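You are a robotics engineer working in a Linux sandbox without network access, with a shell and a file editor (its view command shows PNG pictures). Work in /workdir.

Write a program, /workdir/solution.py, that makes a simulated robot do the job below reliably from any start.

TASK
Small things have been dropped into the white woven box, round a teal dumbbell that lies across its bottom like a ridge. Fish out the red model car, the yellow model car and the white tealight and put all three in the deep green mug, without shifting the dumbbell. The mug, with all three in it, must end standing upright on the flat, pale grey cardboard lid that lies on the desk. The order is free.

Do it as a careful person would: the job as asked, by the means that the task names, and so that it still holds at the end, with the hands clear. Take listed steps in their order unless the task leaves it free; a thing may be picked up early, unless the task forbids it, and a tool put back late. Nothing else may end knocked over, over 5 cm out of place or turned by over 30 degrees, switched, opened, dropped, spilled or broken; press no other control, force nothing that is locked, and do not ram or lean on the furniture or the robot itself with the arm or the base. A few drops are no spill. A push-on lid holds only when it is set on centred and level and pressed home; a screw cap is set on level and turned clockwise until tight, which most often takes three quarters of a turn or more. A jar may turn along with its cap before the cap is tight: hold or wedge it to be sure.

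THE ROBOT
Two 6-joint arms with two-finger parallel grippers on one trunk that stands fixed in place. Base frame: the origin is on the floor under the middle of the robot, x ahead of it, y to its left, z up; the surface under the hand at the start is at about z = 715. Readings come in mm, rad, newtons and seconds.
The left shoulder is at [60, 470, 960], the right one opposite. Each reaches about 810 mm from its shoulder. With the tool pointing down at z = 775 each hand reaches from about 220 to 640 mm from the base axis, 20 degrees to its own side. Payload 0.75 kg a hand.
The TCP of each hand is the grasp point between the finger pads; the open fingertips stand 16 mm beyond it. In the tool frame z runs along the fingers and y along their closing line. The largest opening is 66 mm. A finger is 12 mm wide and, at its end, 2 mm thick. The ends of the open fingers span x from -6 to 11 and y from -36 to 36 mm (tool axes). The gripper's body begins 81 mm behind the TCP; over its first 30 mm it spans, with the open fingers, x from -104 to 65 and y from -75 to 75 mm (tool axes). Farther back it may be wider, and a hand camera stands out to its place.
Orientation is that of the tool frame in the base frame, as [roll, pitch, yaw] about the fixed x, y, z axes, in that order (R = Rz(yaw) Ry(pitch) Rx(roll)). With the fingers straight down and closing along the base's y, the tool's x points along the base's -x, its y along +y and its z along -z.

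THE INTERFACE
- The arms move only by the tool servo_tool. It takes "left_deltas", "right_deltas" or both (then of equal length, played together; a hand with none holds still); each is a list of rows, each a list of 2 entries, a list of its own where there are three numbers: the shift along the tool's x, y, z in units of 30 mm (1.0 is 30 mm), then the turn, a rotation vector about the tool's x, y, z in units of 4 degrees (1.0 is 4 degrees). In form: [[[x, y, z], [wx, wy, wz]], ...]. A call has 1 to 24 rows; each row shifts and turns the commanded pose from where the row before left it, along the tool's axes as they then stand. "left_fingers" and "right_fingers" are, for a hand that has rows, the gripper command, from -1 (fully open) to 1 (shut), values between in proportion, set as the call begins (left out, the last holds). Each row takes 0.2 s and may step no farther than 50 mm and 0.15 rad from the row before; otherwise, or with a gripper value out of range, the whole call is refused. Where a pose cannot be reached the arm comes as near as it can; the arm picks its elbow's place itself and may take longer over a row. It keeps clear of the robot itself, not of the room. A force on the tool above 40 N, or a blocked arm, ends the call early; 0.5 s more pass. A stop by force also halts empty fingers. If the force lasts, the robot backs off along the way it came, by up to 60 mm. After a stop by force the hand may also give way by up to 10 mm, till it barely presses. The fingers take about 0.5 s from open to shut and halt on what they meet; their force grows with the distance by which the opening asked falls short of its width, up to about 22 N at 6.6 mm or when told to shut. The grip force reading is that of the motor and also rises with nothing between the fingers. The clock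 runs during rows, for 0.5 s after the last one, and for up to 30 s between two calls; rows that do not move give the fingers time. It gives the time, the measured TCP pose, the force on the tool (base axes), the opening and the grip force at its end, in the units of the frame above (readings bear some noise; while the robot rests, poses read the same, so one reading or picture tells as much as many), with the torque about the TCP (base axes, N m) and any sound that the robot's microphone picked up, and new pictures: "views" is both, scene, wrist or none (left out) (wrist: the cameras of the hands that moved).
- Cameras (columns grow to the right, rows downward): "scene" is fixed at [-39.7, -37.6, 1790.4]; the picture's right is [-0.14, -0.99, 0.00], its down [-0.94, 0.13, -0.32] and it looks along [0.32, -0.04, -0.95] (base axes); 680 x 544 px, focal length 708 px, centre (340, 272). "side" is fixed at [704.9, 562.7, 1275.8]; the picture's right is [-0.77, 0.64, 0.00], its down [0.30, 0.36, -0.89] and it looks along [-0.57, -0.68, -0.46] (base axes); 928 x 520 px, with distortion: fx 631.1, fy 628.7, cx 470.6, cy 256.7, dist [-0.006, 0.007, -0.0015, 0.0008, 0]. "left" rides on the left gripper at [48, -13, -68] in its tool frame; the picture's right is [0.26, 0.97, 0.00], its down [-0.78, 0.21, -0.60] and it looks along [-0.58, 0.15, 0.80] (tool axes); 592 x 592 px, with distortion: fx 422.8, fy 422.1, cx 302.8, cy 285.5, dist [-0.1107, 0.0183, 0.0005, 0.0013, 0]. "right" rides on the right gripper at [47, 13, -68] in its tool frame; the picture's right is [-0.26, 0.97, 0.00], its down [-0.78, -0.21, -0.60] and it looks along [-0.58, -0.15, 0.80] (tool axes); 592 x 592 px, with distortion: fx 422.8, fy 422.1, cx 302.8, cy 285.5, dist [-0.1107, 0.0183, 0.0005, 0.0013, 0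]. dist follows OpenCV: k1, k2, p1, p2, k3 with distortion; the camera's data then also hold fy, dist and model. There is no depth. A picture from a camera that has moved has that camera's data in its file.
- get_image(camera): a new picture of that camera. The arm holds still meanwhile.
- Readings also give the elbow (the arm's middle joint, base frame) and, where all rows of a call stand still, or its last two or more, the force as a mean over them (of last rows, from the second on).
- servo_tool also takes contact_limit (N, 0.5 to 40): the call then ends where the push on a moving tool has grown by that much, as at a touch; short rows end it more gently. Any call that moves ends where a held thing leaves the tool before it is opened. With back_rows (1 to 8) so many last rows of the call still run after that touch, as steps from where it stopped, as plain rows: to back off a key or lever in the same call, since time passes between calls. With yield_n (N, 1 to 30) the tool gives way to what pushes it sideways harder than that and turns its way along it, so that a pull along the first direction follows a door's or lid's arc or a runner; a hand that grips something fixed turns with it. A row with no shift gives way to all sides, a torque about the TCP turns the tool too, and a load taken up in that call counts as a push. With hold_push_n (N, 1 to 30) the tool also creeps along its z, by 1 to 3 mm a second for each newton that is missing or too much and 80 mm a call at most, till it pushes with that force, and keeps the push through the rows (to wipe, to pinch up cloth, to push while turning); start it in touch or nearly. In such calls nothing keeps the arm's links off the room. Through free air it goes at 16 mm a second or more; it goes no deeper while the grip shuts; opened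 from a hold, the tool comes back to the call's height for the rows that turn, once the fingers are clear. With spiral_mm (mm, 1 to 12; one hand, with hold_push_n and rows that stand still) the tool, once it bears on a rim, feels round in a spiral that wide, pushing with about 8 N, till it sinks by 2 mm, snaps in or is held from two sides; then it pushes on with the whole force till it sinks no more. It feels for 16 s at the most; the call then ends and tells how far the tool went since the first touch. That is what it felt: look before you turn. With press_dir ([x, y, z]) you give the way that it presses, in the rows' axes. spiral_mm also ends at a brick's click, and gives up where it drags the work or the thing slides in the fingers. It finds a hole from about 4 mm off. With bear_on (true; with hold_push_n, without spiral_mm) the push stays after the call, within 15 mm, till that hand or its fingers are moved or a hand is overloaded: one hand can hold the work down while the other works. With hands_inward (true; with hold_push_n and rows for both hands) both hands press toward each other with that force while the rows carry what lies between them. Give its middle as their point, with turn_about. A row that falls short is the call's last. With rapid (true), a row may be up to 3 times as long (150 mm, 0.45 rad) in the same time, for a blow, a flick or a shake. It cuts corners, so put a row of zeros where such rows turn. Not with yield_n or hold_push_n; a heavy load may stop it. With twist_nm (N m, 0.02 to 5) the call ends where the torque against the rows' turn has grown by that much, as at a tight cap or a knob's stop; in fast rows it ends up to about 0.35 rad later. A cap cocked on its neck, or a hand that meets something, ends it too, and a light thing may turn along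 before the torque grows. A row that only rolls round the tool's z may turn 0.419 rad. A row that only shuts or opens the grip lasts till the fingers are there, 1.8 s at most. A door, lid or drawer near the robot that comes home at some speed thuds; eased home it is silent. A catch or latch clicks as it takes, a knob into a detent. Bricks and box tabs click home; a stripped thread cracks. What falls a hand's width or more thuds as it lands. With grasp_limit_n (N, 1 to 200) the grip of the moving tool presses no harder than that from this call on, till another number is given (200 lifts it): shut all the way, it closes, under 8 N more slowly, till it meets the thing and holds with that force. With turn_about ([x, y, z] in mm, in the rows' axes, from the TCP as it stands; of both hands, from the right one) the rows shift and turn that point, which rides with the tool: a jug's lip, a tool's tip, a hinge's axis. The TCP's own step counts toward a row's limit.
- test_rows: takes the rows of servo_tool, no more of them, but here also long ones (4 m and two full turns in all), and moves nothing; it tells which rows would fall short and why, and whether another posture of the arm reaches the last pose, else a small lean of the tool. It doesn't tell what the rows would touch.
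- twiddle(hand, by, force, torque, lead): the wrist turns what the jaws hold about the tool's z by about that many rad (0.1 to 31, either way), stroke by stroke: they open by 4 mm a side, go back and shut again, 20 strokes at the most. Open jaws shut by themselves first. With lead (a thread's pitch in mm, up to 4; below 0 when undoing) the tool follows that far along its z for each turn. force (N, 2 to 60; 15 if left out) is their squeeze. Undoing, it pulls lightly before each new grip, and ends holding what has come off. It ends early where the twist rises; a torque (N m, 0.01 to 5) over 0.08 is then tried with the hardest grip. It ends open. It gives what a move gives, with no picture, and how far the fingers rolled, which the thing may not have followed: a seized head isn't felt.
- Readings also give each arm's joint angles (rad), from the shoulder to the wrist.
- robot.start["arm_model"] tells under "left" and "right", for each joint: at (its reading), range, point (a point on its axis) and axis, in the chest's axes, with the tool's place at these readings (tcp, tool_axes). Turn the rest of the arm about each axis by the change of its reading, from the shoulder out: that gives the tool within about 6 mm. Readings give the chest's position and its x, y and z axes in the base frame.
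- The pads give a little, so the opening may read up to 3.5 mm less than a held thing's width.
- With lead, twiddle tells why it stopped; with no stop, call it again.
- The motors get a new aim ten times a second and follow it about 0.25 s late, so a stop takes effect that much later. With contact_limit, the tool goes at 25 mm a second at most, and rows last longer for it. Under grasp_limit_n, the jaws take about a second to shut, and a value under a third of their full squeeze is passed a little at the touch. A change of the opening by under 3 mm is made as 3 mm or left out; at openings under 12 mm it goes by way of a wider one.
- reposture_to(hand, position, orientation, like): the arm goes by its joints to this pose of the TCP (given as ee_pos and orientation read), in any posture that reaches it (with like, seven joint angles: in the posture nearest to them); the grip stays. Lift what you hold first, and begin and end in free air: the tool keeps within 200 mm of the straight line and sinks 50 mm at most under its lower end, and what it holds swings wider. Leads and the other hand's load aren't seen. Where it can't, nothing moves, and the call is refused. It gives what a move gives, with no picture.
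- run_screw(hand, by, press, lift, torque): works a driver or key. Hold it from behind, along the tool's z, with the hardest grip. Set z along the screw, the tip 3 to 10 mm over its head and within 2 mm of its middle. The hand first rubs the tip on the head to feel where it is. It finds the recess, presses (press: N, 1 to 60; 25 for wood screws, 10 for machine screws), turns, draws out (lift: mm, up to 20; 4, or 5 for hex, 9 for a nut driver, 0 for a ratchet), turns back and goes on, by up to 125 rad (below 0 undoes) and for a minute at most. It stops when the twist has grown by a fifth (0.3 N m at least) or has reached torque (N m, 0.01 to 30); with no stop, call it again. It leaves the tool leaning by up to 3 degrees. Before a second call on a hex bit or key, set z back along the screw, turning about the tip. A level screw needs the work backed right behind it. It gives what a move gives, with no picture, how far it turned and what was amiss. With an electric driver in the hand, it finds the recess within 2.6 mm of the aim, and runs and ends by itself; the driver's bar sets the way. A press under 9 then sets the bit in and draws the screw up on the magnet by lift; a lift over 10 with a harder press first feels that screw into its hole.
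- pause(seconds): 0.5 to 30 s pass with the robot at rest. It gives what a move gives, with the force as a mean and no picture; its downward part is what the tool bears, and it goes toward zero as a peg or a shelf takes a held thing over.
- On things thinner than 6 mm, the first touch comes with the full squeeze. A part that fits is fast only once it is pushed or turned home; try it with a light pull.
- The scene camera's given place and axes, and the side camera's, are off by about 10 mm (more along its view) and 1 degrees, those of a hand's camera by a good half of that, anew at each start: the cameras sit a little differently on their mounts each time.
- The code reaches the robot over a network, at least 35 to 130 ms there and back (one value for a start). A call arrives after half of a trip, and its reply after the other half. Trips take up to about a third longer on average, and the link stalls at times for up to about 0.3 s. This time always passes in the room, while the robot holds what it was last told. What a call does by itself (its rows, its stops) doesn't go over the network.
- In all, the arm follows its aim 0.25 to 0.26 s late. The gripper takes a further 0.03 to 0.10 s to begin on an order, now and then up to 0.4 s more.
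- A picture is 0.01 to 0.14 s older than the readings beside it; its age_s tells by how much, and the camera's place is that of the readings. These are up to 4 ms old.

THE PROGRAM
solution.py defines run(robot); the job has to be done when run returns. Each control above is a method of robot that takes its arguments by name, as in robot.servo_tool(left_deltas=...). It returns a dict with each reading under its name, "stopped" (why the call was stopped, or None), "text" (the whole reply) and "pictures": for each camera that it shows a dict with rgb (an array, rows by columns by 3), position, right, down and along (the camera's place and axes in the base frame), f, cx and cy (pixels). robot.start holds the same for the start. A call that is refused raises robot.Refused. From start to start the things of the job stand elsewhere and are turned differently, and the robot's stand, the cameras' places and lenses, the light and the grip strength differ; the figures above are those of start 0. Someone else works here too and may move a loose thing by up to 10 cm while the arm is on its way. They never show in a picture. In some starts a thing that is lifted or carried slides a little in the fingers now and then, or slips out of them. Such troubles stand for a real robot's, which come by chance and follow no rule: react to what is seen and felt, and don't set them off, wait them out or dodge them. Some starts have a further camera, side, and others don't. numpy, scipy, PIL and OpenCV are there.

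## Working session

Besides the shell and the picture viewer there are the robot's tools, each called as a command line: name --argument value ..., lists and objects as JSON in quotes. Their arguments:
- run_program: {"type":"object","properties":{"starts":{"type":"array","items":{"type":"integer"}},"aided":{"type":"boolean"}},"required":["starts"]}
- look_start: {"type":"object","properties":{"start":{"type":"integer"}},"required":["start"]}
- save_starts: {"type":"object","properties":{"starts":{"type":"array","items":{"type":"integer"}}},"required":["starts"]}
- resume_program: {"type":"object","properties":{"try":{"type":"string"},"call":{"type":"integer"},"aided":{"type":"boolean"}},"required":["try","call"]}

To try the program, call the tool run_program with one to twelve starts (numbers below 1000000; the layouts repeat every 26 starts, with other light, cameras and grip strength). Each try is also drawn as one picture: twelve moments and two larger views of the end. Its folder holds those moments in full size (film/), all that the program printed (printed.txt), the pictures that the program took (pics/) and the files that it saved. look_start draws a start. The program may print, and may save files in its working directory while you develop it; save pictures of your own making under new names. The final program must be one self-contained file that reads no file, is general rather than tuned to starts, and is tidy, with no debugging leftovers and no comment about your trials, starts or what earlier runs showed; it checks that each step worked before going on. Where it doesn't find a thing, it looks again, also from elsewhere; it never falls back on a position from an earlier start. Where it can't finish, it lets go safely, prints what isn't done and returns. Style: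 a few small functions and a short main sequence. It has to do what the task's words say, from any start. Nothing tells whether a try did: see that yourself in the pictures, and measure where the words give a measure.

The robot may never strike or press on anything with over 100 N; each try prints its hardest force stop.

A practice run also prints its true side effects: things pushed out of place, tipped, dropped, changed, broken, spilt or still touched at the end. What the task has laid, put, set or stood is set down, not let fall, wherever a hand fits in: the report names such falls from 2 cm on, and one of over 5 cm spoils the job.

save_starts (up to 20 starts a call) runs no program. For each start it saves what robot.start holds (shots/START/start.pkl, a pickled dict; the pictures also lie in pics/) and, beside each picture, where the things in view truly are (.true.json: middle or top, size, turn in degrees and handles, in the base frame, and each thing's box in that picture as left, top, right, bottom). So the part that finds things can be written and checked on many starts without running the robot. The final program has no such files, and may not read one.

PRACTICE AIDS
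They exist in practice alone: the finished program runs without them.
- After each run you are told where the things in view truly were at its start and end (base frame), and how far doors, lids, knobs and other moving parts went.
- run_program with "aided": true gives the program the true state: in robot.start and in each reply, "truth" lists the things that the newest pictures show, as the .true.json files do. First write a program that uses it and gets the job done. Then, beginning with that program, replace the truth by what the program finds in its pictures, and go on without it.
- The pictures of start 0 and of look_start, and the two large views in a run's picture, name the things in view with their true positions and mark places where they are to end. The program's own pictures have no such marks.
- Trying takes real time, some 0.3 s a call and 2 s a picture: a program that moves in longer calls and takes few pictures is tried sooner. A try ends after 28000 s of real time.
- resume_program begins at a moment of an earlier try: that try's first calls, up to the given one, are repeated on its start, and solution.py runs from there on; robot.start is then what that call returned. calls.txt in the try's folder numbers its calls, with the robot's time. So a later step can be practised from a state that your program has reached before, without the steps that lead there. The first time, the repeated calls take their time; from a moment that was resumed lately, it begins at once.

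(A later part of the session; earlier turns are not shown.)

```bash
cd /workdir && for s in 177 178 179 180; do echo "== $s"; cat runs/021_start$s/printed.txt; done; sed -n 520,1000p solution.py
```

```text
== 177
== 178
== 179
== 180
    reach = []
    for ways, columns in zip(TIP_WAYS, (slice(0, width // 8), slice(-width // 8, None))):
        finger = np.bincount(labels[height // 2:, columns].ravel(), minlength=2)[1:].argmax() + 1
        reach.append((np.argwhere(labels == finger)[:, ::-1] @ ways.T).max(0))
    return np.array(reach)


def calibrate(arms, views):
    """Finds the joints' offsets and the cameras' mounts that make the views agree with each other and with the
    fingertips that they show. Returns the points in the room that were matched, and whether the fit is sound."""
    own = [[k for k, view in enumerate(views) if view.side == arm.side] for arm in arms]
    reach = [fingertip_reach([views[k] for k in mine]) for mine in own]
    tips = np.array([[vec(x, side * y, 16.5) for x in (-2.5, 8) for y in (33.4, 35.4)] for side in (-1, 1)])
    spread = np.tile([1.2, 0.6, 0.6, 2.5, 1.5, 2, 3, 3, 6, 0.7, 0.7, 0.7], len(arms))
    pairs = match_features(views)

    def model(x):
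        cameras, mounts, tip_errors = np.zeros((len(views), 4, 4)), [], []
        for arm, mine, seen, y in zip(arms, own, reach, x.reshape(-1, 12)):
            mounts.append(arm.nominal_mount @ shift(y[6:9]) @ spin(y[9:]))
            cameras[mine] = arm.forward(np.array([views[k].joints for k in mine]) + y[:6]) @ mounts[-1]
            p = place(inv(mounts[-1]), tips) @ views[mine[0]].K.T
            tip_errors.append((p[..., :2] / p[..., 2:] @ TIP_WAYS.transpose(0, 2, 1)).max(1) - seen)
        return cameras, mounts, np.ravel(tip_errors)

    def errors(x, scale):
        cameras, _, tip_errors = model(x)
        misses = softened(intersect(cameras, pairs)[0], scale) / scale if scale else []
        return np.concatenate([misses, softened(tip_errors, 4), x / spread])

    x = np.zeros(len(spread))
    for scale in (0, 12, 5, 2, 1):
        x = least_squares(errors, x, args=(scale,), x_scale=spread, max_nfev=20).x
        if scale:
            keep = abs(intersect(model(x)[0], pairs)[0]) < 5 * scale
            pairs = [column[keep] for column in pairs]
    cameras, mounts, tip_errors = model(x)
    for arm, mount, y in zip(arms, mounts, x.reshape(-1, 12)):
        arm.mount, arm.offsets = mount, y[:6]
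    for view, camera in zip(views, cameras):
        view.pose = camera
    misses, points = intersect(cameras, pairs)
    good = abs(misses) < 1.5
    enough = all((np.isin(pairs[0], mine) & np.isin(pairs[1], mine) & good).sum() > 120 for mine in own)
    return points[good], enough and np.percentile(abs(tip_errors), 90) < 4


# ---------------------------------------------------------------- finding coloured things by their silhouettes

WAYS = headings(np.arange(0, 360, 15))
ROUNDING = 4.3                                  # a solid is the hull of its corners, grown by this much
CAR_BODY = grid((-26.3, 26.3), (-9.4, 9.4), (-0.5, 0.5))
SOLIDS = {"red car": CAR_BODY, "yellow car": CAR_BODY,
          "dumbbell": np.concatenate([place(turn("x", 90) @ turn("y", 90), ring(31.5, x, 6)) for x in (-88, 88)])}
CAR_RESTS = shift(vec(z=(10, 16, 15.5))) @ turn("x", (0, 0, 90))
CAR_LEANS = shift(vec(z=(22, 31, 22, 31, 18))) @ turn("y", (35, 80, 35, 80, 0)) @ turn("x", (0, 0, 90, 90, 45))


def silhouettes(views, room, name, centre, region=None, slack=12):
    """For each view of the thing's colour round a point, or in a region of the picture: how far it reaches each way,
    and whether it ends there in plain sight."""
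    seen, size = [], norm(SOLIDS[name]).max()
    for view in views:
        middle, radius = view.project(centre), (size + slack) * view.scale(centre)
        parts = [p for p in view.patches(name)
                 if np.median(norm(p - middle)) < 0.9 * radius and norm(p - middle).max() < 1.6 * radius
                 and (region is None or view.sample(region, p).mean() > 0.4)]
        if parts:
            pixels = np.concatenate([p for p in parts if len(p) > len(parts[0]) / 40])
            ends = pixels[(pixels @ WAYS.T).argmax(0)]
            beyond = place(view.pose, view.rays(ends + 3 * WAYS) * norm(centre - at(view.pose)))
            seen.append((view, (ends * WAYS).sum(1), view.shows(room, beyond, name)))
    return seen


def fit_solid(seen, name, starts, spread, axes=np.eye(4)):
    """The pose near one of the starts that fits the silhouettes best, and the share of their outlines that it fits.
    spread tells how far it may well be shifted along and turned about the axes."""
    def pose(x, start):
        pivot = shift(at(start) - at(axes)) @ axes
        return pivot @ shift(x[:3]) @ spin(x[3:]) @ inv(pivot) @ start

    def misses(T):
        corners, out = place(T, SOLIDS[name]), []
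        for view, reach, free in seen:
            miss = (view.project(corners) @ WAYS.T + ROUNDING * view.scale(corners)[:, None]).max(0) - reach
            out.append(np.where(free, miss, np.minimum(miss, 0)) / (1 + 0.5 * view.scale(at(T))))
        return np.concatenate(out)

    def errors(x, start, scale):
        return np.concatenate([softened(misses(pose(x, start)), scale), 2 * x / spread])

    fits = []
    for start in sorted(starts, key=lambda T: norm(errors(np.zeros(6), T, 4)))[:4]:
        fit = least_squares(errors, np.zeros(6), args=(start, 4), max_nfev=12)
        fit = least_squares(errors, fit.x, args=(start, 1), max_nfev=20)
        fits.append((fit.cost, pose(fit.x, start)))
    best = min(fits, key=lambda fit: fit[0])[1]
    free = np.concatenate([free for _, _, free in seen])
    return best, (abs(misses(best))[free] < 2).sum() / (free.sum() + 4)


def colour_spots(views, name, z, sizes):
    """The places at height z of the patches of a thing's colour with a radius within sizes; near ones count as one."""
    spots = []
    for view in views:
        patches = [view.lift(pixels, z) for pixels in view.patches(name)]
        for points in patches:
            centre = points.mean(0)
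            if sizes[0] < norm(points - centre).max() < sizes[1] and 180 < centre[0] < 720 and abs(centre[1]) < 650:
                whole = np.concatenate([other for other in patches if norm(other - centre).max() < sizes[1]])
                centre = (whole.min(0) + whole.max(0)) / 2
                if all(norm(centre - spot) > 15 for spot in spots):
                    spots.append(centre)
    return spots


def find_car(views, room, name, spot, radius):
    """Looks for it resting on any of its sides; a fit that has it leaning on something must be clearly better."""
    best, least = None, 0.5
    for centre in colour_spots(views, name, DESK + 22, (10, 65)):
        seen = silhouettes(views, room, name, centre) if norm((centre - spot)[:2]) < radius else []
        for rests, tilt, doubt in ((CAR_RESTS, 4, 0), (CAR_LEANS, 25, 0.2)):
            if len(seen) < 2 or least > 0.8:
                break
            starts = shift(vec(*centre[:2], ground(room, centre))) @ turn("z", np.arange(0, 360, 30))[:, None] @ rests
            pose, share = fit_solid(seen, name, starts.reshape(-1, 4, 4), (40, 40, tilt + 1, tilt, tilt, 40))
            share *= len(seen) / max(len(seen), sum(view.shows(room, at(pose) + 10 * UP) for view in views))
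            if share - doubt > least:
                best, least = pose, share - doubt
    return best


def find_box(dumbbell, points):
    """Fits the walls to the matched points round the dumbbell."""
    points = points[(norm((points - at(dumbbell))[:, :2]) < 260) & (abs(points[:, 2] - DESK - 85) < 45)]

    def pose(x):
        return shift(vec(*(at(dumbbell)[:2] + x[:2]), DESK)) @ turn("z", bearing(dumbbell[:3, 0]) + x[2])

    def errors(x):
        return np.concatenate([softened(box_plan(*local(pose(x), points)[:2]) - 3, 3), x / (2, 2, 1)])

    fits = [least_squares(errors, start) for start in grid((-15, 0, 15), (-40, 0, 40), (0,))]
    return pose(min(fits, key=lambda fit: fit.cost).x)


# ---------------------------------------------------------------- finding pale things by their edges

def edge_loop(loop, face):
    """A level loop of edges: their middles, their directions, and the normals of the two faces that meet there."""
    along = np.roll(loop, -1, 0) - loop
    middle, along = loop + along / 2, unit(along)
    return np.stack([middle, along, np.cross(along, UP), np.broadcast_to(face * UP, loop.shape)])


def flank(radius, z):
    """Likewise the upright edges between the facets of a round wall, which count double."""
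    facets = ring(1, 0, 16)
    middle = (facets + np.roll(facets, 1, 0)) * radius / 1.96 + z * UP
    return np.stack([middle, np.broadcast_to(2 * UP, middle.shape), facets, np.roll(facets, 1, 0)])


OUTLINES = {
    "tealight": np.concatenate([edge_loop(ring(18.6, 7.5), 1), edge_loop(ring(18.6, -7.5), -1)]
                               + [flank(19, z) for z in (-4.5, 0, 4.5)], 1),
    "mug": np.concatenate([edge_loop(ring(39, -1.5), 1), edge_loop(ring(36.5, 0), 1), edge_loop(ring(34, -1.5), 1)], 1),
    "lid": np.concatenate([edge_loop(rectangle(86, 101, 0), 1), edge_loop(rectangle(86, 101, -13), -1)], 1),
}


def outline_fit(view, name, poses, blur):
    """For each pose and each edge of the thing: how much of it the view shows, and how well the picture follows it."""
    middle, along, side, face = OUTLINES[name]
    rounded, scale = (side * face).sum(1) > 0.5, view.scale(at(poses))
    field = cv2.GaussianBlur(view.edges, (0, 0), max(0.5, blur * np.median(scale)))
    pixels = view.project(place(poses, middle))
    du, dv = np.moveaxis(view.project(place(poses, middle + along)) - pixels, -1, 0)
    eye = np.einsum("nji,nj->ni", poses[:, :3, :3], at(view.pose) - at(poses))
    first, second = (eye @ normal.T > (middle * normal).sum(1) for normal in (side, face))
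    shown = np.where(rounded, first ^ second, first | second) & view.sample(view.clear, pixels)
    cos, sin = np.moveaxis(view.sample(field, pixels), -1, 0)
    fit = (cos * (dv * dv - du * du) - sin * 2 * du * dv) / (du * du + dv * dv + 1e-9)
    if name == "tealight":                      # its faces are blank and it has no colour
        inner, outer = (view.project(place(poses, middle * (part, part, 1))) for part in (0.55, 0.85))
        facing = eye @ (face.T * ~rounded) > 0.5 * norm(eye)[:, None]
        fit -= 0.7 * view.sample(norm(field), inner) * facing + view.sample(view.coloured, outer)
    return shown * np.hypot(du, dv) / scale[:, None], fit


def outline_score(views, room, name, poses, blur):
    """How well the edges in the views follow the thing's outline at each pose: from about 0 by chance up to 1."""
    total, count = np.zeros(len(poses)), np.zeros(len(poses))
    for view in views:
        k = np.flatnonzero((abs(view.project(at(poses)) / view.rgb.shape[1::-1] - 0.5) < 0.6).all(1))
        if name == "tealight":
            k = k[view.shows(room, at(poses[k]) + 9 * UP)]
        if len(k):
            weight, fit = outline_fit(view, name, poses[k], blur)
            total[k] += (weight * fit).sum(1)
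            count[k] += weight.sum(1)
    return total / (count + 8 * len(views))


def find_outline(views, room, name, poses, step, yaw_step=0.0, z_share=0.5):
    """Starts from poses that lie a step apart and closes in on the best. Returns it with its score."""
    for keep in (60, 20, 6, 3, 1, 1):
        score = in_parts(partial(outline_score, views, room, name, blur=0.4 * step), poses, 4000)
        best = poses[np.argsort(-score)[:keep], None]
        step, yaw_step = step * 0.55, yaw_step * 0.55
        moves = np.unique(grid(*[(-1, 0, 1)] * 4) * (step, step, step * z_share, yaw_step), axis=0)
        poses = (shift(at(best) + moves[:, :3]) @ turn("z", moves[:, 3]) @ shift(-at(best)) @ best).reshape(-1, 4, 4)
    return best[0, 0], score.max()


def spread_round(spot, radius, step):
    """Places on the desk round a spot."""
    offsets = np.arange(-radius, radius + 0.1, step)
    points = vec(*spot[:2]) + grid(offsets, offsets, (0,))
    return points[(norm((points - spot)[:, :2]) <= radius) & (points[:, 0] > 190) & (points[:, 0] < 680)]


def find_tealight(views, room, name, spot, radius):
    """Looks for it lying flat, then for it standing on its edge, wherever enough of the views show the ground."""
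    points = spread_round(spot, radius, 3)
    points = points + vec(z=ground(room, points))
    points = points[gap(room, points + 9 * UP) > 12]
    points = points[sum(view.shows(room, points + 17 * UP) for view in views) >= min(3, len(views))]
    if not len(points):
        return None
    on_edge = shift(19 * UP) @ turn("z", np.arange(0, 180, 20)) @ turn("x", 90)
    for rests, yaw_step, least in ((shift(8.5 * UP)[None], 0, 0.3), (on_edge, 20, 0.35)):
        pose, score = find_outline(views, room, name, (shift(points)[:, None] @ rests).reshape(-1, 4, 4), 3, yaw_step)
        if score > least:
            return pose


def find_mug(views, room, name, spot, radius):
    """Its pose is the middle of the rim, with x toward the handle."""
    points = spread_round(spot, radius, 3)
    pose, score = find_outline(views, room, name, shift(points + vec(z=ground(room, points) + 95)), 3)
    poses = pose @ turn("z", np.arange(0, 360, 4))
    handles = place(poses, vec((48, 56, 64, 69, 70), 0, (-17, -17, -22, -32, -45)))
    green, shown = 0, 3
    for view in views:
        visible = view.shows({**room, name: pose @ turn("z", 180)}, handles)
        green = green + (view.sample(view.mask(name), view.project(handles)) & visible).sum(1)
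        shown = shown + visible.sum(1)
    if score > 0.4:
        return poses[np.argmax(sum(np.roll(green / shown, k) for k in (-1, 0, 1)))]


def find_lid(views, room, name, spot, radius):
    """Its pose is the middle of its top."""
    points = spread_round(spot, radius, 8) + (DESK + 13) * UP
    poses = shift(points[~in_box(room, points)])[:, None] @ turn("z", np.arange(0, 180, 6))
    pose, score = find_outline(views, room, name, poses.reshape(-1, 4, 4), 8, 6, 0.2)
    if score > 0.35:
        return pose


FINDERS = {"red car": find_car, "yellow car": find_car, "tealight": find_tealight, "mug": find_mug, "lid": find_lid}


def recheck(view, room, name):
    """A closer measure of a thing from one view; None if it is no longer near where it was."""
    pose = room[name]
    if name in SOLIDS:
        seen = silhouettes([view], room, name, at(pose))
        found, score = fit_solid(seen, name, [pose], (8, 8, 1.5, 0.5, 0.5, 8)) if seen else (pose, 0)
        return found if score > 0.33 else None
    reach, least = (12, 0.17) if name == "tealight" else (40, 0.4)
    offsets = np.arange(-reach, reach + 1, 2)
    found, score = find_outline([view], room, name, shift(grid(offsets, offsets, (0,))) @ pose, 2)
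    return found if score > least else None


def find_in_mug(views, room, name):
    """The pose of a thing that the views show in the mug, where the tealight lies flat and a car may lie any way."""
    rim = at(room["mug"])
    if name == "tealight":
        found, score = find_outline(views, room, name, shift(spread_round(rim, 21, 3) + (rim[2] - 79) * UP), 3)
        return found if score > 0.25 else None
    area = max(in_mug(room, view.lift(np.argwhere(view.mask(name))[:, ::-1], rim[2])).sum() / view.scale(rim) ** 2
               for view in views)
    yaw, pitch, roll = grid(np.arange(0, 360, 30), (15, 40, 65, 90), (0, 90)).T
    postures = turn("z", yaw) @ turn("y", pitch) @ turn("x", roll)
    fits = [fit_solid(seen, name, shift(centre) @ postures, (10, 10, 25, 15, 15, 40))
            for centre in rim - vec(z=(-5, 15, 35, 55)) if (seen := silhouettes(views, room, name, centre, slack=35))]
    if fits and area > 60:
        return max(fits, key=lambda fit: fit[1])[0]


def squared(held):
    """The pose in the tool's axes that a thing takes as the fingers shut: midway between them and lying along them."""
    length, flat = held[:3, 0], np.array([1, 0, 1])
    return shift(at(held) * flat) @ spin(np.degrees(np.cross(length, length * flat))) @ shift(-at(held)) @ held


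def in_hand(view, room, name, held):
    """A held car's pose in the tool's axes, now that it may have slid between the fingers."""
    if name in SOLIDS:
        tool, region = view.pose @ inv(view.arm.mount), view.covered_by(place(held, SOLIDS[name] * (1.15, 1.4, 8)))
        seen = silhouettes([view], room, name, at(tool @ held), region)
        found, score = fit_solid(seen, name, [tool @ held], (12, 1, 6, 2, 4, 2), tool) if seen else (None, 0)
        if score > 0.4:
            return inv(tool) @ found
    return held


# ---------------------------------------------------------------- planning

AWKWARD = 20.0                                  # plans that cost more than this come too near to something
RANDOM = np.random.default_rng(1)
FINGER = finger((0, 6, 13, 22, 33, 46, 62, 80))
BODY = np.concatenate([grid((-26, 29), np.linspace(-76, 76, 11), (-80,)), grid((-8, 10), (-76, 76), (-80,)),
                       grid((-26, 29), (-76, 76), (-95, -110)), grid((-106, -88, -70, -52), (-26, 0, 26), (-91,)),
                       grid((-106,), (-26, 26), (-110, -130)), ring(36, -135, 8), ring(36, -170, 8)])
CAR_HULL = np.concatenate([grid((-30, 30), (-13, 13), (-5, 5)), grid((-18, 18), (-11, 11), (-15, 15)),
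                           grid((-24, 24), (-15.5, 15.5), (-6, 6))])
HULLS = {"tealight": np.concatenate([ring(19, -8.5, 12), ring(19, 8.5, 12)]), **dict.fromkeys(CARS, CAR_HULL)}


def optimise(cost, low, high, count=2500):
    """Random search that closes in on the cheapest of the parameter rows. Returns it with its cost."""
    low, high = np.array(low, float), np.array(high, float)
    x = RANDOM.uniform(low, high, (count, len(low)))
    for k in range(7):
        costs = in_parts(cost, x, 600)
        best = x[np.argsort(costs)[:24 >> k // 2]]
        x = np.clip(RANDOM.normal(RANDOM.choice(best, 500), (high - low) * 0.12 * 0.6 ** k), low, high)
        x[:len(best)] = best
    return best[0], costs.min()


def crowding(distance, comfort):
    """A cost of 1 at the comfortable distance that grows steeply below it, to 30 at a touch."""
    t = 3.4 * (1 - distance / comfort)
    return np.exp(np.minimum(t, 3.4)) * (1 + np.maximum(t - 3.4, 0))


def hand_points(arm, poses, opening):
    """Points on the fingers, and points on the gripper's body and its cameras."""
    one = FINGER + vec(y=np.asarray(opening)[..., None] / 2)
    fingers = np.concatenate([one * (1, -1, 1), one], -2)
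    camera = grid((46, 68), (-12, 12), (-65, -80)) + (0, arm.mount[1, 3], 0)
    return place(poses, fingers), place(poses, np.concatenate([BODY, camera]))


def descent_cost(arm, room, name, poses, opening):
    """How near a hand that comes straight down to the thing gets to all else, and to the arm's limits."""
    fingers, body = hand_points(arm, poses, opening)
    within, others = in_box(room, at(room[name])), [other for other in LOOSE if other != name]
    swept = np.concatenate([fingers, fingers[:, ::3] + 20 * UP], 1)
    near = [np.minimum(gap(room, points, ["dumbbell", "mug"]), wall_gap(room, points, within)).min(1)
            for points in (swept, body)]
    return (crowding(near[0], 8) + crowding(near[1], 11) + crowding(gap(room, swept, others).min(1), 4)
            + strain(arm, poses, lifted(poses)) + abs(arm.joints(poses)[:, 5]) / 200)


def strain(arm, *poses):
    """The cost of poses near or beyond the arm's limits."""
    return crowding(np.min([arm.spare(pose) for pose in poses], 0) + 1, 4)


def detour(arm, poses):
    """How far the joints have to turn to get to the poses."""
    return norm(arm.joints(poses) - arm.joints(arm.pose))


def aimed(arm, target, turned, distance):
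    """The pose with this turn from which the camera sees the target over the fingertips."""
    sight = (turned @ arm.mount @ shift(vec(0, -0.3, 0.95) * np.asarray(distance)[..., None]))
    return lifted(shift(target - at(sight)) @ turned)


def plan_look(arm, room, target, radius, earlier=()):
    """A steep view of what lies round the target, from another side than the earlier views."""
    def poses(x):
        return aimed(arm, target, downward(*x[:, :3].T), x[:, 3])

    def cost(x):
        P = poses(x)
        eyes = at(P @ arm.mount)
        way = unit(eyes - target)
        hidden = ~in_sight(room, target + ring(radius, 0, 5), eyes[:, None])
        alike = sum(np.exp(-(norm(way - unit(at(view.pose) - target)) / 0.3) ** 2) for view in earlier)
        return (strain(arm, P) + 4 * hidden.mean(1) + 4 * alike + ((90 - slope(way)) / 30) ** 2 + detour(arm, P) / 150
                + ((norm(eyes - target) - 220 - radius) / 120) ** 2 + 2 * (norm(x[:, 1:3]) / 32) ** 8)

    return poses(optimise(cost, (-180, -32, -32, 200), (180, 32, 32, 480), 800)[0][None])[0]


def lookout(arm, pose, target):
    """The pose a little over this one from which the camera has the target well in its picture."""
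    poses = shift(vec(z=np.arange(55, 29, -5))) @ pose
    seen = at(inv(poses @ arm.mount) @ shift(target))
    return poses[np.argmax(np.minimum(seen[:, 1] / seen[:, 2], -0.42))]


def plan_grasp(arm, room, name):
    """The pose and opening with which the fingers come straight down round the thing, clear of all else.
    Sought are the hand's turn and lean, the thing's place between the fingertips, and the opening."""
    thing, leeway = room[name], 1.0 if name == "tealight" else 4.0

    def poses(x):
        return shift(at(thing)) @ downward(*x[:, :3].T) @ shift(x[:, 3:6] - FINGERTIP)

    def cost(x):
        P = poses(x)
        fingers, _ = hand_points(arm, P, x[:, 6])
        closing, across = P[:, :3, 1] @ thing[:3, :3], P[:, :3, 0] @ thing[:3, :3]
        if name == "tealight":
            askew, pitch = np.minimum(slope(closing), 90 - slope(closing)), (90 - slope(P[:, :3, 2])) / 18
        else:                                   # a car is taken aslant, so that it can go into the mug end first
            askew, pitch = angle(abs(closing[:, 1:]).max(1)), (angle(abs(across[:, 0])) - 21) / 10
        tips = (fingers[..., 2] - ground(room, fingers)).min(1)
        between = place(P, FINGERTIP + grid((-6, 6), np.linspace(-0.5, 0.5, 13), (0,)) * vec(1, x[:, 6:]))
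        return (descent_cost(arm, room, name, P, x[:, 6]) + crowding(gap(room, fingers, [name]).min(1), 4)
                + crowding(gap(room, between, ["mug"]).min(1), 6)
                + crowding(tips + 1.5, 1.5) + 0.9 * (5.5 - x[:, 5]) + norm(x[:, 3:5] / (leeway, 5)) ** 2
                + (askew / 9) ** 2 + pitch ** 2 + (norm(x[:, 1:3]) / 40) ** 8)

    x, least = optimise(cost, (-180, -42, -42, -2 * leeway, -7, 1, 30), (180, 42, 42, 2 * leeway, 7, 5.5, 62), 5000)
    return poses(x[None])[0], x[6], least


def way_out(room, name):
    """The way from a thing to the place near it that has most room."""
    centre = at(room[name])
    spots = spread_round(centre, 70, 5) + centre[2] * UP
    spots = spots[in_box(room, spots) == in_box(room, centre)]
    free = np.minimum(gap(room, spots, [other for other in SHAPES if other != name]), 70)
    return spots[np.argmax(free - 0.15 * abs(spots[:, 0] - room["box"][0, 3]))] - centre


def plan_rake(arm, room, name):
    """The pose in which the shut fingertips rest on the thing, and the way along which they draw it.
    They press a little behind its middle, or else it would tip over."""
    way = way_out(room, name)
    spot = vec(*(at(room[name]) - 3 * way / max(norm(way), 1))[:2], place(room[name], HULLS[name])[:, 2].max())

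    def poses(x):
        turned = downward(*x[:, :3].T)
        tips = place(turned, grid((-2.8, 8.2), (-2, 2), (16.5,)))
        bearing_share = np.exp(-2 * tips[..., 2:])
        return shift(spot + vec(*x[:, 3:].T) - (tips * bearing_share).sum(1) / bearing_share.sum(1)) @ turned

    def cost(x):
        first, middle, last = (descent_cost(arm, room, name, shift(part * way) @ poses(x), 0) for part in (0, 0.5, 1))
        return first + (middle + last) / 2 + (norm(x[:, 1:3]) / 32) ** 4 + (norm(x[:, 3:]) / 2.5) ** 2

    x, least = optimise(cost, (-180, -45, -45, -6, -6), (180, 45, 45, 6, 6))
    return poses(x[None])[0], way, least


def misfit(cars, room, inside):
    """How badly cars that go in end first fit the topmost thing in the mug. They come to lie lowest with their
    upper ends on the side where that thing is highest, and along it if it is a car."""
    def upward(T):
        return T[..., :3, 0] * np.sign(T[..., 2:3, 0])

    name = max(inside, key=lambda other: room[other][2, 3])
    high = (at(room[name]) + 31 * upward(room[name]) * (name in CARS) - at(room["mug"]))[:2]
    agreement = headings(bearing(upward(cars))) @ headings(bearing(high))
    if name in CARS:
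        steep = room[name][2, 0] ** 2
        return 6 * (1 - steep) * (1 - agreement ** 2) + 7 * steep * (1 - agreement)
    return norm(high) / 5 * (1 - agreement)


def plan_release(arm, room, name, held, opening):
    """The pose in which the thing, held at `held` in the tool's axes, fits down into the mug and may be let go.
    Sought are the hand's turn and lean, and the thing's place from the middle of the rim."""
    rim, inside = at(room["mug"]), [other for other in LOOSE if other in room and in_mug(room, at(room[other]))]

    def poses(x):
        turned = downward(*x[:, :3].T)
        return shift(rim + x[:, 3:] - at(turned @ held)) @ turned

    def cost(x):
```

View /workdir/runs/021_start179/film.png

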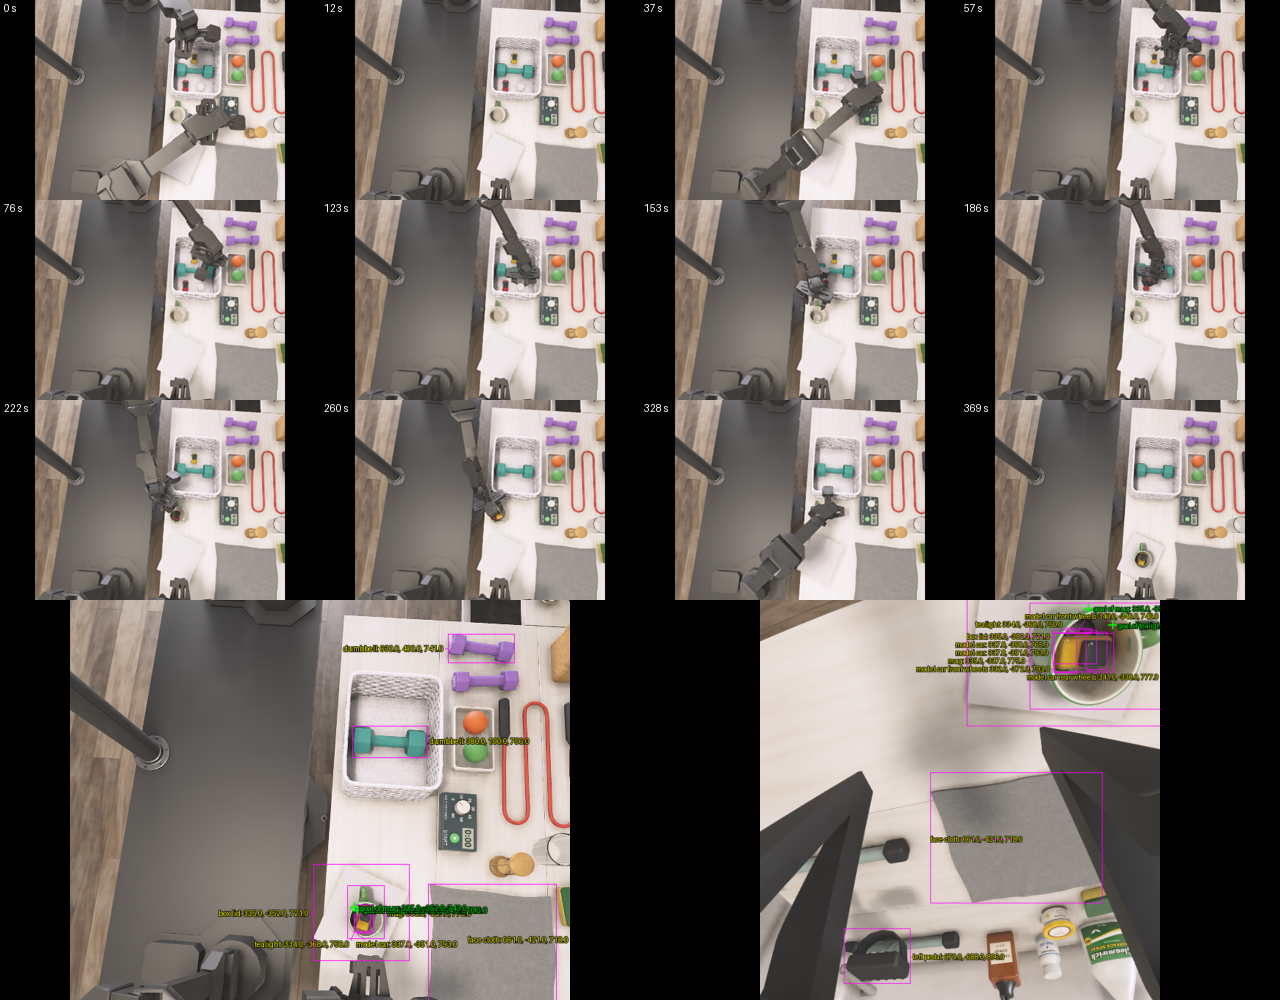

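```bash
cd /workdir && sed -n 1000,1362p solution.py
```

```text
    def cost(x):
        P = poses(x)
        thing, (fingers, body) = P @ held, hand_points(arm, P, opening)
        hull = place(thing, HULLS[name]) - rim
        width, low = (norm(hull[..., :2]) - 0.35 * np.maximum(hull[..., 2], 0)).max(1), hull[..., 2].min(1)
        if name in CARS:
            posture = np.maximum(65 - slope(thing[:, :3, 0]), 0) / 12
        else:
            posture = (90 - slope(thing[:, :3, 2])) / 22
        return (crowding(34 - width, 6) + (norm(x[:, 3:5]) / 8) ** 2 + np.minimum(posture, 3) ** 2
                + crowding(gap(room, fingers, ["mug"]).min(1), 6) + crowding(gap(room, body, ["mug"]).min(1), 14)
                + crowding(wall_gap(room, np.concatenate([fingers, body], 1), False).min(1), 18)
                + crowding(gap(room, np.concatenate([fingers, hull + rim], 1), inside).min(1) + 3, 6)
                + (np.maximum(low + 25, 0) / 12) ** 2 + (np.maximum(-25 - low, 0) / 3) ** 2
                + strain(arm, P, lifted(P)) + (norm(x[:, 1:3]) / 46) ** 8 + detour(arm, P) / 200)

    def choosy(x):
        return cost(x) + (misfit(poses(x) @ held, room, inside) if inside and name in CARS else 0)

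    x = optimise(choosy, (-180, -52, -52, -10, -10, -12), (180, 52, 52, 10, 10, 45), 5000)[0][None]
    return poses(x)[0], cost(x)[0]


def plan_pinch(arm, room, goal, tried):
    """The pose that takes the mug's wall from above, away from its handle, its contents and the places tried before.
    Sought are the place round the rim, the way the hand faces, its lean along the wall, and its offset outward."""
    def poses(x):
        wall = shift(vec(36.5 + x[:, 3], 0, 2 - 12 * np.cos(np.radians(x[:, 2]))))
        hand = downward(np.where(x[:, 1] > 0, 90, -90)) @ turn("y", x[:, 2]) @ shift(vec(-FINGERTIP[0]))
        return room["mug"] @ turn("z", x[:, 0]) @ wall @ hand

    def cost(x):
        P = poses(x)
        there = shift(goal - at(room["mug"])) @ P
        fingers, body = hand_points(arm, P, 28)
        again = sum(np.exp(-(norm(at(P) - at(room["mug"] @ T)) / 25) ** 2) for T in tried)
        return (crowding(gap(room, fingers, ["mug"]).min(1), 6) + crowding(gap(room, fingers, LOOSE).min(1) + 3, 7)
                + crowding(wall_gap(room, np.concatenate([fingers, body], 1), False).min(1), 20)
                + ((abs(x[:, 0]) - 110) / 50) ** 4 + (x[:, 2] / 15) ** 2 + 8 * again
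                + strain(arm, P, lifted(P), there, lifted(there)) + abs(arm.joints(P)[:, 5]) / 200)

    return poses(optimise(cost, (-180, -1, -25, 0), (180, 1, 25, 5), 1000)[0][None])[0]


# ---------------------------------------------------------------- the steps of the job

DESK_SPOTS = grid((310, 530), (-450, -250, -50, 150, 350, 550), (DESK + 15,))
# turn of the hand, its lean outward and sideways, and the camera's distance
CALIBRATION_VIEWS = [(0, 10, 0, 400), (50, 0, 10, 300), (110, 5, 15, 330), (140, -10, 15, 270), (80, -20, -5, 380),
                     (20, -15, 20, 290), (-30, 5, -20, 330), (-60, 5, -5, 260), (-100, -15, -15, 380),
                     (-140, -15, -5, 290), (-80, -12, 10, 340)]


def nearer(arms, point):
    return arms[0] if point[1] > -170 else arms[1]


def look_at(arm, room, target, radius, count=2):
    views = []
    for _ in range(count):
        arm.travel(plan_look(arm, room, target, radius, views))
        views.append(arm.look())
    return views


def look_round(arm, target):
    """Views of the target with the joints in many different postures."""
    outward, mirror = turn("z", bearing(target - arm.shoulder)), np.sign(arm.shoulder[1])
    for yaw, out, side, distance in CALIBRATION_VIEWS:
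        pose = aimed(arm, target, outward @ downward(yaw * mirror, out, side * mirror), distance)
        poses = shift(-np.arange(0, 300, 15)[:, None] * outward[:3, 0]) @ pose
        if (arm.spare(poses) > 0).any() and arm.travel(poses[np.argmax(arm.spare(poses) > 0)]):
            yield arm.look()


def glimpse_dumbbell(robot, arms, room):
    for arm in arms:
        arm.grip(66)
        arm.park()
    scene = View(robot.get_image(camera="scene")["pictures"]["scene"])
    spots = sorted(DESK_SPOTS, key=lambda spot: abs(spot[1]))
    for views in itertools.chain([[scene]], (look_at(nearer(arms, spot), room, spot, 180, 1) for spot in spots)):
        for spot in colour_spots(views, "dumbbell", DESK + 50, (45, 140)):
            return spot
    raise Failed("the dumbbell was not found")


def survey(robot, arms, room):
    """Calibrates both arms on the box and its surroundings, and finds the things of the job."""
    spot, views = glimpse_dumbbell(robot, arms, room), []
    for attempt in range(2):
        views += look_round(arms[1], spot + (70, -150, 40 * attempt))
        views += look_round(arms[0], spot + (0, 0, 40 * attempt - 25))
        points, sound = calibrate(arms, views)
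        if sound:
            break
    else:
        raise Failed("the hand cameras could not be calibrated")
    own = [view for view in views if view.arm is arms[0]]
    spot = min(colour_spots(own, "dumbbell", DESK + 45, (80, 130)) or [spot], key=lambda other: norm(other - spot))
    starts = shift(vec(*spot[:2], DESK + 41)) @ turn("z", np.arange(0, 180, 15))
    room["dumbbell"], _ = fit_solid(silhouettes(own, room, "dumbbell", spot), "dumbbell", starts, (40, 40, 5, 1, 1, 30))
    room["box"] = find_box(room["dumbbell"], points)
    found = {name: FINDERS[name](own, room, name, at(room["box"]), 175) for name in LOOSE}
    found["mug"] = find_mug(views[::2], room, "mug", vec(400, -100), 330)
    room.update({name: pose for name, pose in found.items() if pose is not None})
    if "mug" not in room:
        locate(arms, room, "mug")


def search(arms, room, name, spots):
    """Looks for a thing round one spot after the other, and closer where it shows. True once it is found."""
    for spot in spots:
        arm = arms[1] if name not in LOOSE and spot[1] < 50 else nearer(arms, spot)
        count = 4 if name in LOOSE else 2
        views = look_at(arm, room, spot, 50 if in_box(room, spot) else 120, count)
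        pose = FINDERS[name](views, room, name, spot, 170)
        if pose is not None and norm((at(pose) - spot)[:2]) > 60:
            views = look_at(arm, room, at(pose), 120 if name == "lid" else 35, count)
            pose = FINDERS[name](views, room, name, at(pose), 30)
        if pose is not None:
            room[name] = pose
            return views


def locate(arms, room, name, spot=None):
    """Looks for a thing at the spot or where it was last, then in the box, then all over the desk."""
    last = room.pop(name, None)
    first = [spot] if spot is not None else [at(last)] if last is not None else []
    inside = place(room["box"], np.concatenate([grid((0,), (-80, 80), (20,)), grid((-60, 60), (-90, 90), (20,))]))
    outside = sorted(DESK_SPOTS, key=lambda other: norm(other - (first + [vec(350, -350)])[0]))
    views = search(arms, room, name, [*first, *inside, *outside] if name in LOOSE else first + outside)
    if not views:
        raise Failed(f"the {name} was not found")
    return views


def relocate(arms, room, name, spot=None):
    """Finds a thing anew, and with it its neighbours, which may have been pushed."""
    views = locate(arms, room, name, spot)
    for other in [other for other in LOOSE if other != name and other in room]:
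        if norm(at(room[other]) - at(room[name])) < 130 and not in_mug(room, at(room[other])):
            pose = FINDERS[other](views, room, other, at(room[other]), 100)
            room[other] = room[other] if pose is None else pose


def approach(arm, room, name, pose, opening):
    """Brings the fingers straight down to the pose, which a close look at the thing first sets right.
    Returns the pose as set right, or None if the thing has gone or the way is blocked."""
    arm.travel(lifted(pose))
    arm.grip(opening)
    if arm.reach(lifted(pose), within=4) and arm.reach(lookout(arm, pose, at(room[name])), 25, within=2):
        found = recheck(arm.look(), room, name)
        if found is not None and norm(at(found) - at(room[name])) < 10:
            pose, room[name] = shift((at(found) - at(room[name])) * (1, 1, 0)) @ pose, found
            if arm.reach(shift(27 * UP) @ pose, 14) and arm.reach(shift(6 * UP) @ pose, 10):
                return pose if arm.move(shift(-2 * UP) @ pose, 4) else None


def easiest(planner, arms, room, name):
    """The best plan of either arm, as (cost, arm, plan); the left arm is preferred."""
    plans = [planner(arm, room, name) for arm in arms]
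    k = int(plans[1][-1] + 6 < plans[0][-1])
    return plans[k][-1], arms[k], plans[k][:-1]


def rake(arms, room, name):
    """Draws a thing that the fingers can't get round into the open, and finds it anew."""
    cost, arm, (pose, way) = easiest(plan_rake, arms, room, name)
    if cost < 4 * AWKWARD:
        pose = approach(arm, room, name, pose, 0)
        if pose is not None:
            arm.drag(pose, way)
            room[name] = shift(way) @ room[name]
        arm.withdraw()
    relocate(arms, room, name)


def pick(arm, room, name, grasp, opening):
    """Takes the thing and lifts it clear. Returns its pose in the tool's axes, or None."""
    grasp = approach(arm, room, name, grasp, opening)
    if grasp is not None:
        arm.grip(0)
        held = squared(inv(arm.pose) @ room[name])
        if arm.holds and arm.reach(shift(30 * UP) @ grasp, 10, within=4) and arm.holds and arm.rise() and arm.holds:
            return held


def drop_in(arm, room, name, held):
    """Lowers the held thing into the mug and lets go. False if it is lost, or the mug is gone or out of reach."""
    opening, held = max(arm.opening + 8, 37), in_hand(arm.look(), room, name, held)
    for _ in range(4):
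        release, cost = plan_release(arm, room, name, held, opening)
        before = release @ shift(vec(z=-65))
        if not (cost < AWKWARD and arm.holds and arm.travel(lifted(before)) and arm.reach(before, 25, within=3)):
            break
        planned, (held, mug) = held, look_past(arm, room, name, held)
        if mug is None:
            break
        off = (at(mug) - at(room["mug"])) * (1, 1, 0)
        if norm(off) > 8 or norm(at(held) - at(planned)) > 6:
            shift_mug(room, off)
            continue
        release = shift(0.7 * off) @ release
        if arm.reach(shift(40 * UP) @ release, 15) and arm.reach(shift(18 * UP) @ release, 10) and arm.holds:
            arm.reach(release, 6, within=3)
            mug = look_past(arm, room, name, held)[1]
            if mug is not None and norm((at(mug) - at(arm.pose @ held))[:2]) < 20:
                arm.grip(opening)
                return True
    return False


def look_past(arm, room, name, held):
    """The held thing's pose in the tool's axes, and the mug's pose as seen past it."""
    view = arm.look()
    held = in_hand(view, room, name, held)
    view.clear &= ~view.covered_by(place(held, HULLS[name]))
    return held, recheck(view, room, "mug")


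def shift_mug(room, way):
    """Notes that the mug has shifted with all that lies in it."""
    for name in [name for name in room if in_mug(room, at(room[name])) and name != "lid"]:
        room[name] = shift(way) @ room[name]


def locate_mug(arms, room):
    last = room["mug"]
    locate(arms, room, "mug")
    found, room["mug"] = room["mug"], last
    shift_mug(room, at(found) - at(last))
    room["mug"] = found


def lies_in_mug(arm, room, name):
    pose = find_in_mug(look_at(arm, room, at(room["mug"]) - 55 * UP, 15, 4), room, name)
    if pose is not None:
        room[name] = pose
    return pose is not None


def well_inside(room, name):
    return in_mug(room, at(room[name])) and room[name][2, 3] < room["mug"][2, 3] - 12


def stowed(arms, arm, room, name, spot, dropped=False):
    """Finds a thing anew, in the mug if the spot is near that. True if it is well inside."""
    if not (norm((spot - at(room["mug"]))[:2]) < 110 and lies_in_mug(arm, room, name)):
        if not dropped:
            relocate(arms, room, name, spot)
        elif not search(arms, room, name, [spot]):
            return True                         # it was let go in the mug and lies nowhere round it
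    return well_inside(room, name)


def fetch(arms, arm, room, name, grasp, opening):
    """One try at getting a thing into the mug. True if it is well inside."""
    held = pick(arm, room, name, grasp, opening)
    del room[name]
    dropped = held is not None and drop_in(arm, room, name, held)
    kept = held is not None and arm.holds
    below = vec(*at(grasp if kept else arm.pose)[:2], DESK + 20)
    arm.withdraw()
    if kept:
        bring_mug_near(arms, room)
    return stowed(arms, arm, room, name, below, dropped)


def bring_mug_near(arms, room):
    """Finds the mug anew, and stands it beside the box if the left hand can't reach over it."""
    goal, tried = at(room["box"]) + (-40, -235, 95), []
    for _ in range(3):
        locate_mug(arms, room)
        if norm((at(room["mug"]) - arms[0].shoulder)[:2]) < 700 or norm(at(room["mug"]) - goal) < 25:
            return
        carry_mug(arms[1], room, goal, tried)


def fill_mug(arms, room, todo):
    """Takes the things in their order. One that is hard to get is raked, and at last left for later;
    one that comes to lie high on the others is dropped in anew if the fingers can get at it."""
    tries = {name: [] for name in todo}
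    while todo:
        name = min(todo, key=lambda other: len(tries[other]) // 7)
        if name not in room:
            locate(arms, room, name)
        cost, arm, plan = easiest(plan_grasp, arms, room, name)
        worth_trying = cost < AWKWARD and tries[name][-3:] != [fetch] * 3
        if in_mug(room, at(room[name])) and not worth_trying:
            todo.remove(name)
        elif len(tries[name]) >= 14:
            raise Failed(f"the {name} could not be fetched")
        elif worth_trying:
            tries[name].append(fetch)
            if fetch(arms, arm, room, name, *plan):
                todo.remove(name)
        else:
            tries[name].append(rake)
            rake(arms, room, name)


def carry_mug(arm, room, goal, tried):
    """Takes the mug by its wall, carries it low and stands it so that the middle of its rim comes to the goal."""
    pinch = plan_pinch(arm, room, goal, tried)
    tried.append(inv(room["mug"]) @ pinch)
    pinch = approach(arm, room, "mug", pinch, 28)
    if pinch is not None:
        arm.grip(0)
        pinch, start = arm.pose, at(room["mug"])
        for rim in np.linspace(start, goal, int(norm(goal - start) / 70) + 2):
            if not (arm.holds and arm.reach(shift(vec(*rim[:2], DESK + 123) - start) @ pinch, 12, within=2)):
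                break
        shift_mug(room, (at(arm.pose) - at(pinch)) * (1, 1, 0))
        if arm.holds:
            arm.settle(shift(vec(*at(room["mug"])[:2], goal[2]) - start) @ pinch)
        arm.grip(28)
    arm.withdraw()


def on_lid(room):
    return "lid" in room and "mug" in room and (abs(local(room["lid"], at(room["mug"]))[:2]) < (42, 57)).all()


def stand_on_lid(arms, room):
    tried = []
    for _ in range(6):
        locate(arms, room, "lid")
        locate_mug(arms, room)
        if on_lid(room):
            return
        carry_mug(arms[1], room, vec(*at(room["lid"])[:2], DESK + 108), tried)
    raise Failed("the mug could not be stood on the lid")


def strays(arms, room):
    """The things that lay high in the mug before it was carried, and still aren't well inside."""
    high = [name for name in LOOSE if name in room and not well_inside(room, name)]
    return [name for name in high if not stowed(arms, arms[1], room, name, at(room["mug"]) * (1, 1, 0) + DESK * UP)]


def run(robot):
    arms = [Arm(robot, "left"), Arm(robot, "right")]
    arms[0].other, arms[1].other = arms[::-1]
    room, todo = {}, list(LOOSE)
    try:
        survey(robot, arms, room)
        for _ in range(2):
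            fill_mug(arms, room, todo)
            stand_on_lid(arms, room)
            todo += strays(arms, room)
            if not todo:
                break
    except (Failed, robot.Refused) as failure:
        print(f"Stopped: {failure}.")
        for arm in arms:
            arm.withdraw()
    for name in todo:
        print(f"Not done: the {name} isn't well inside the mug.")
    if not on_lid(room):
        print("Not done: the mug isn't on the lid.")
    for arm in arms:
        arm.park()
```

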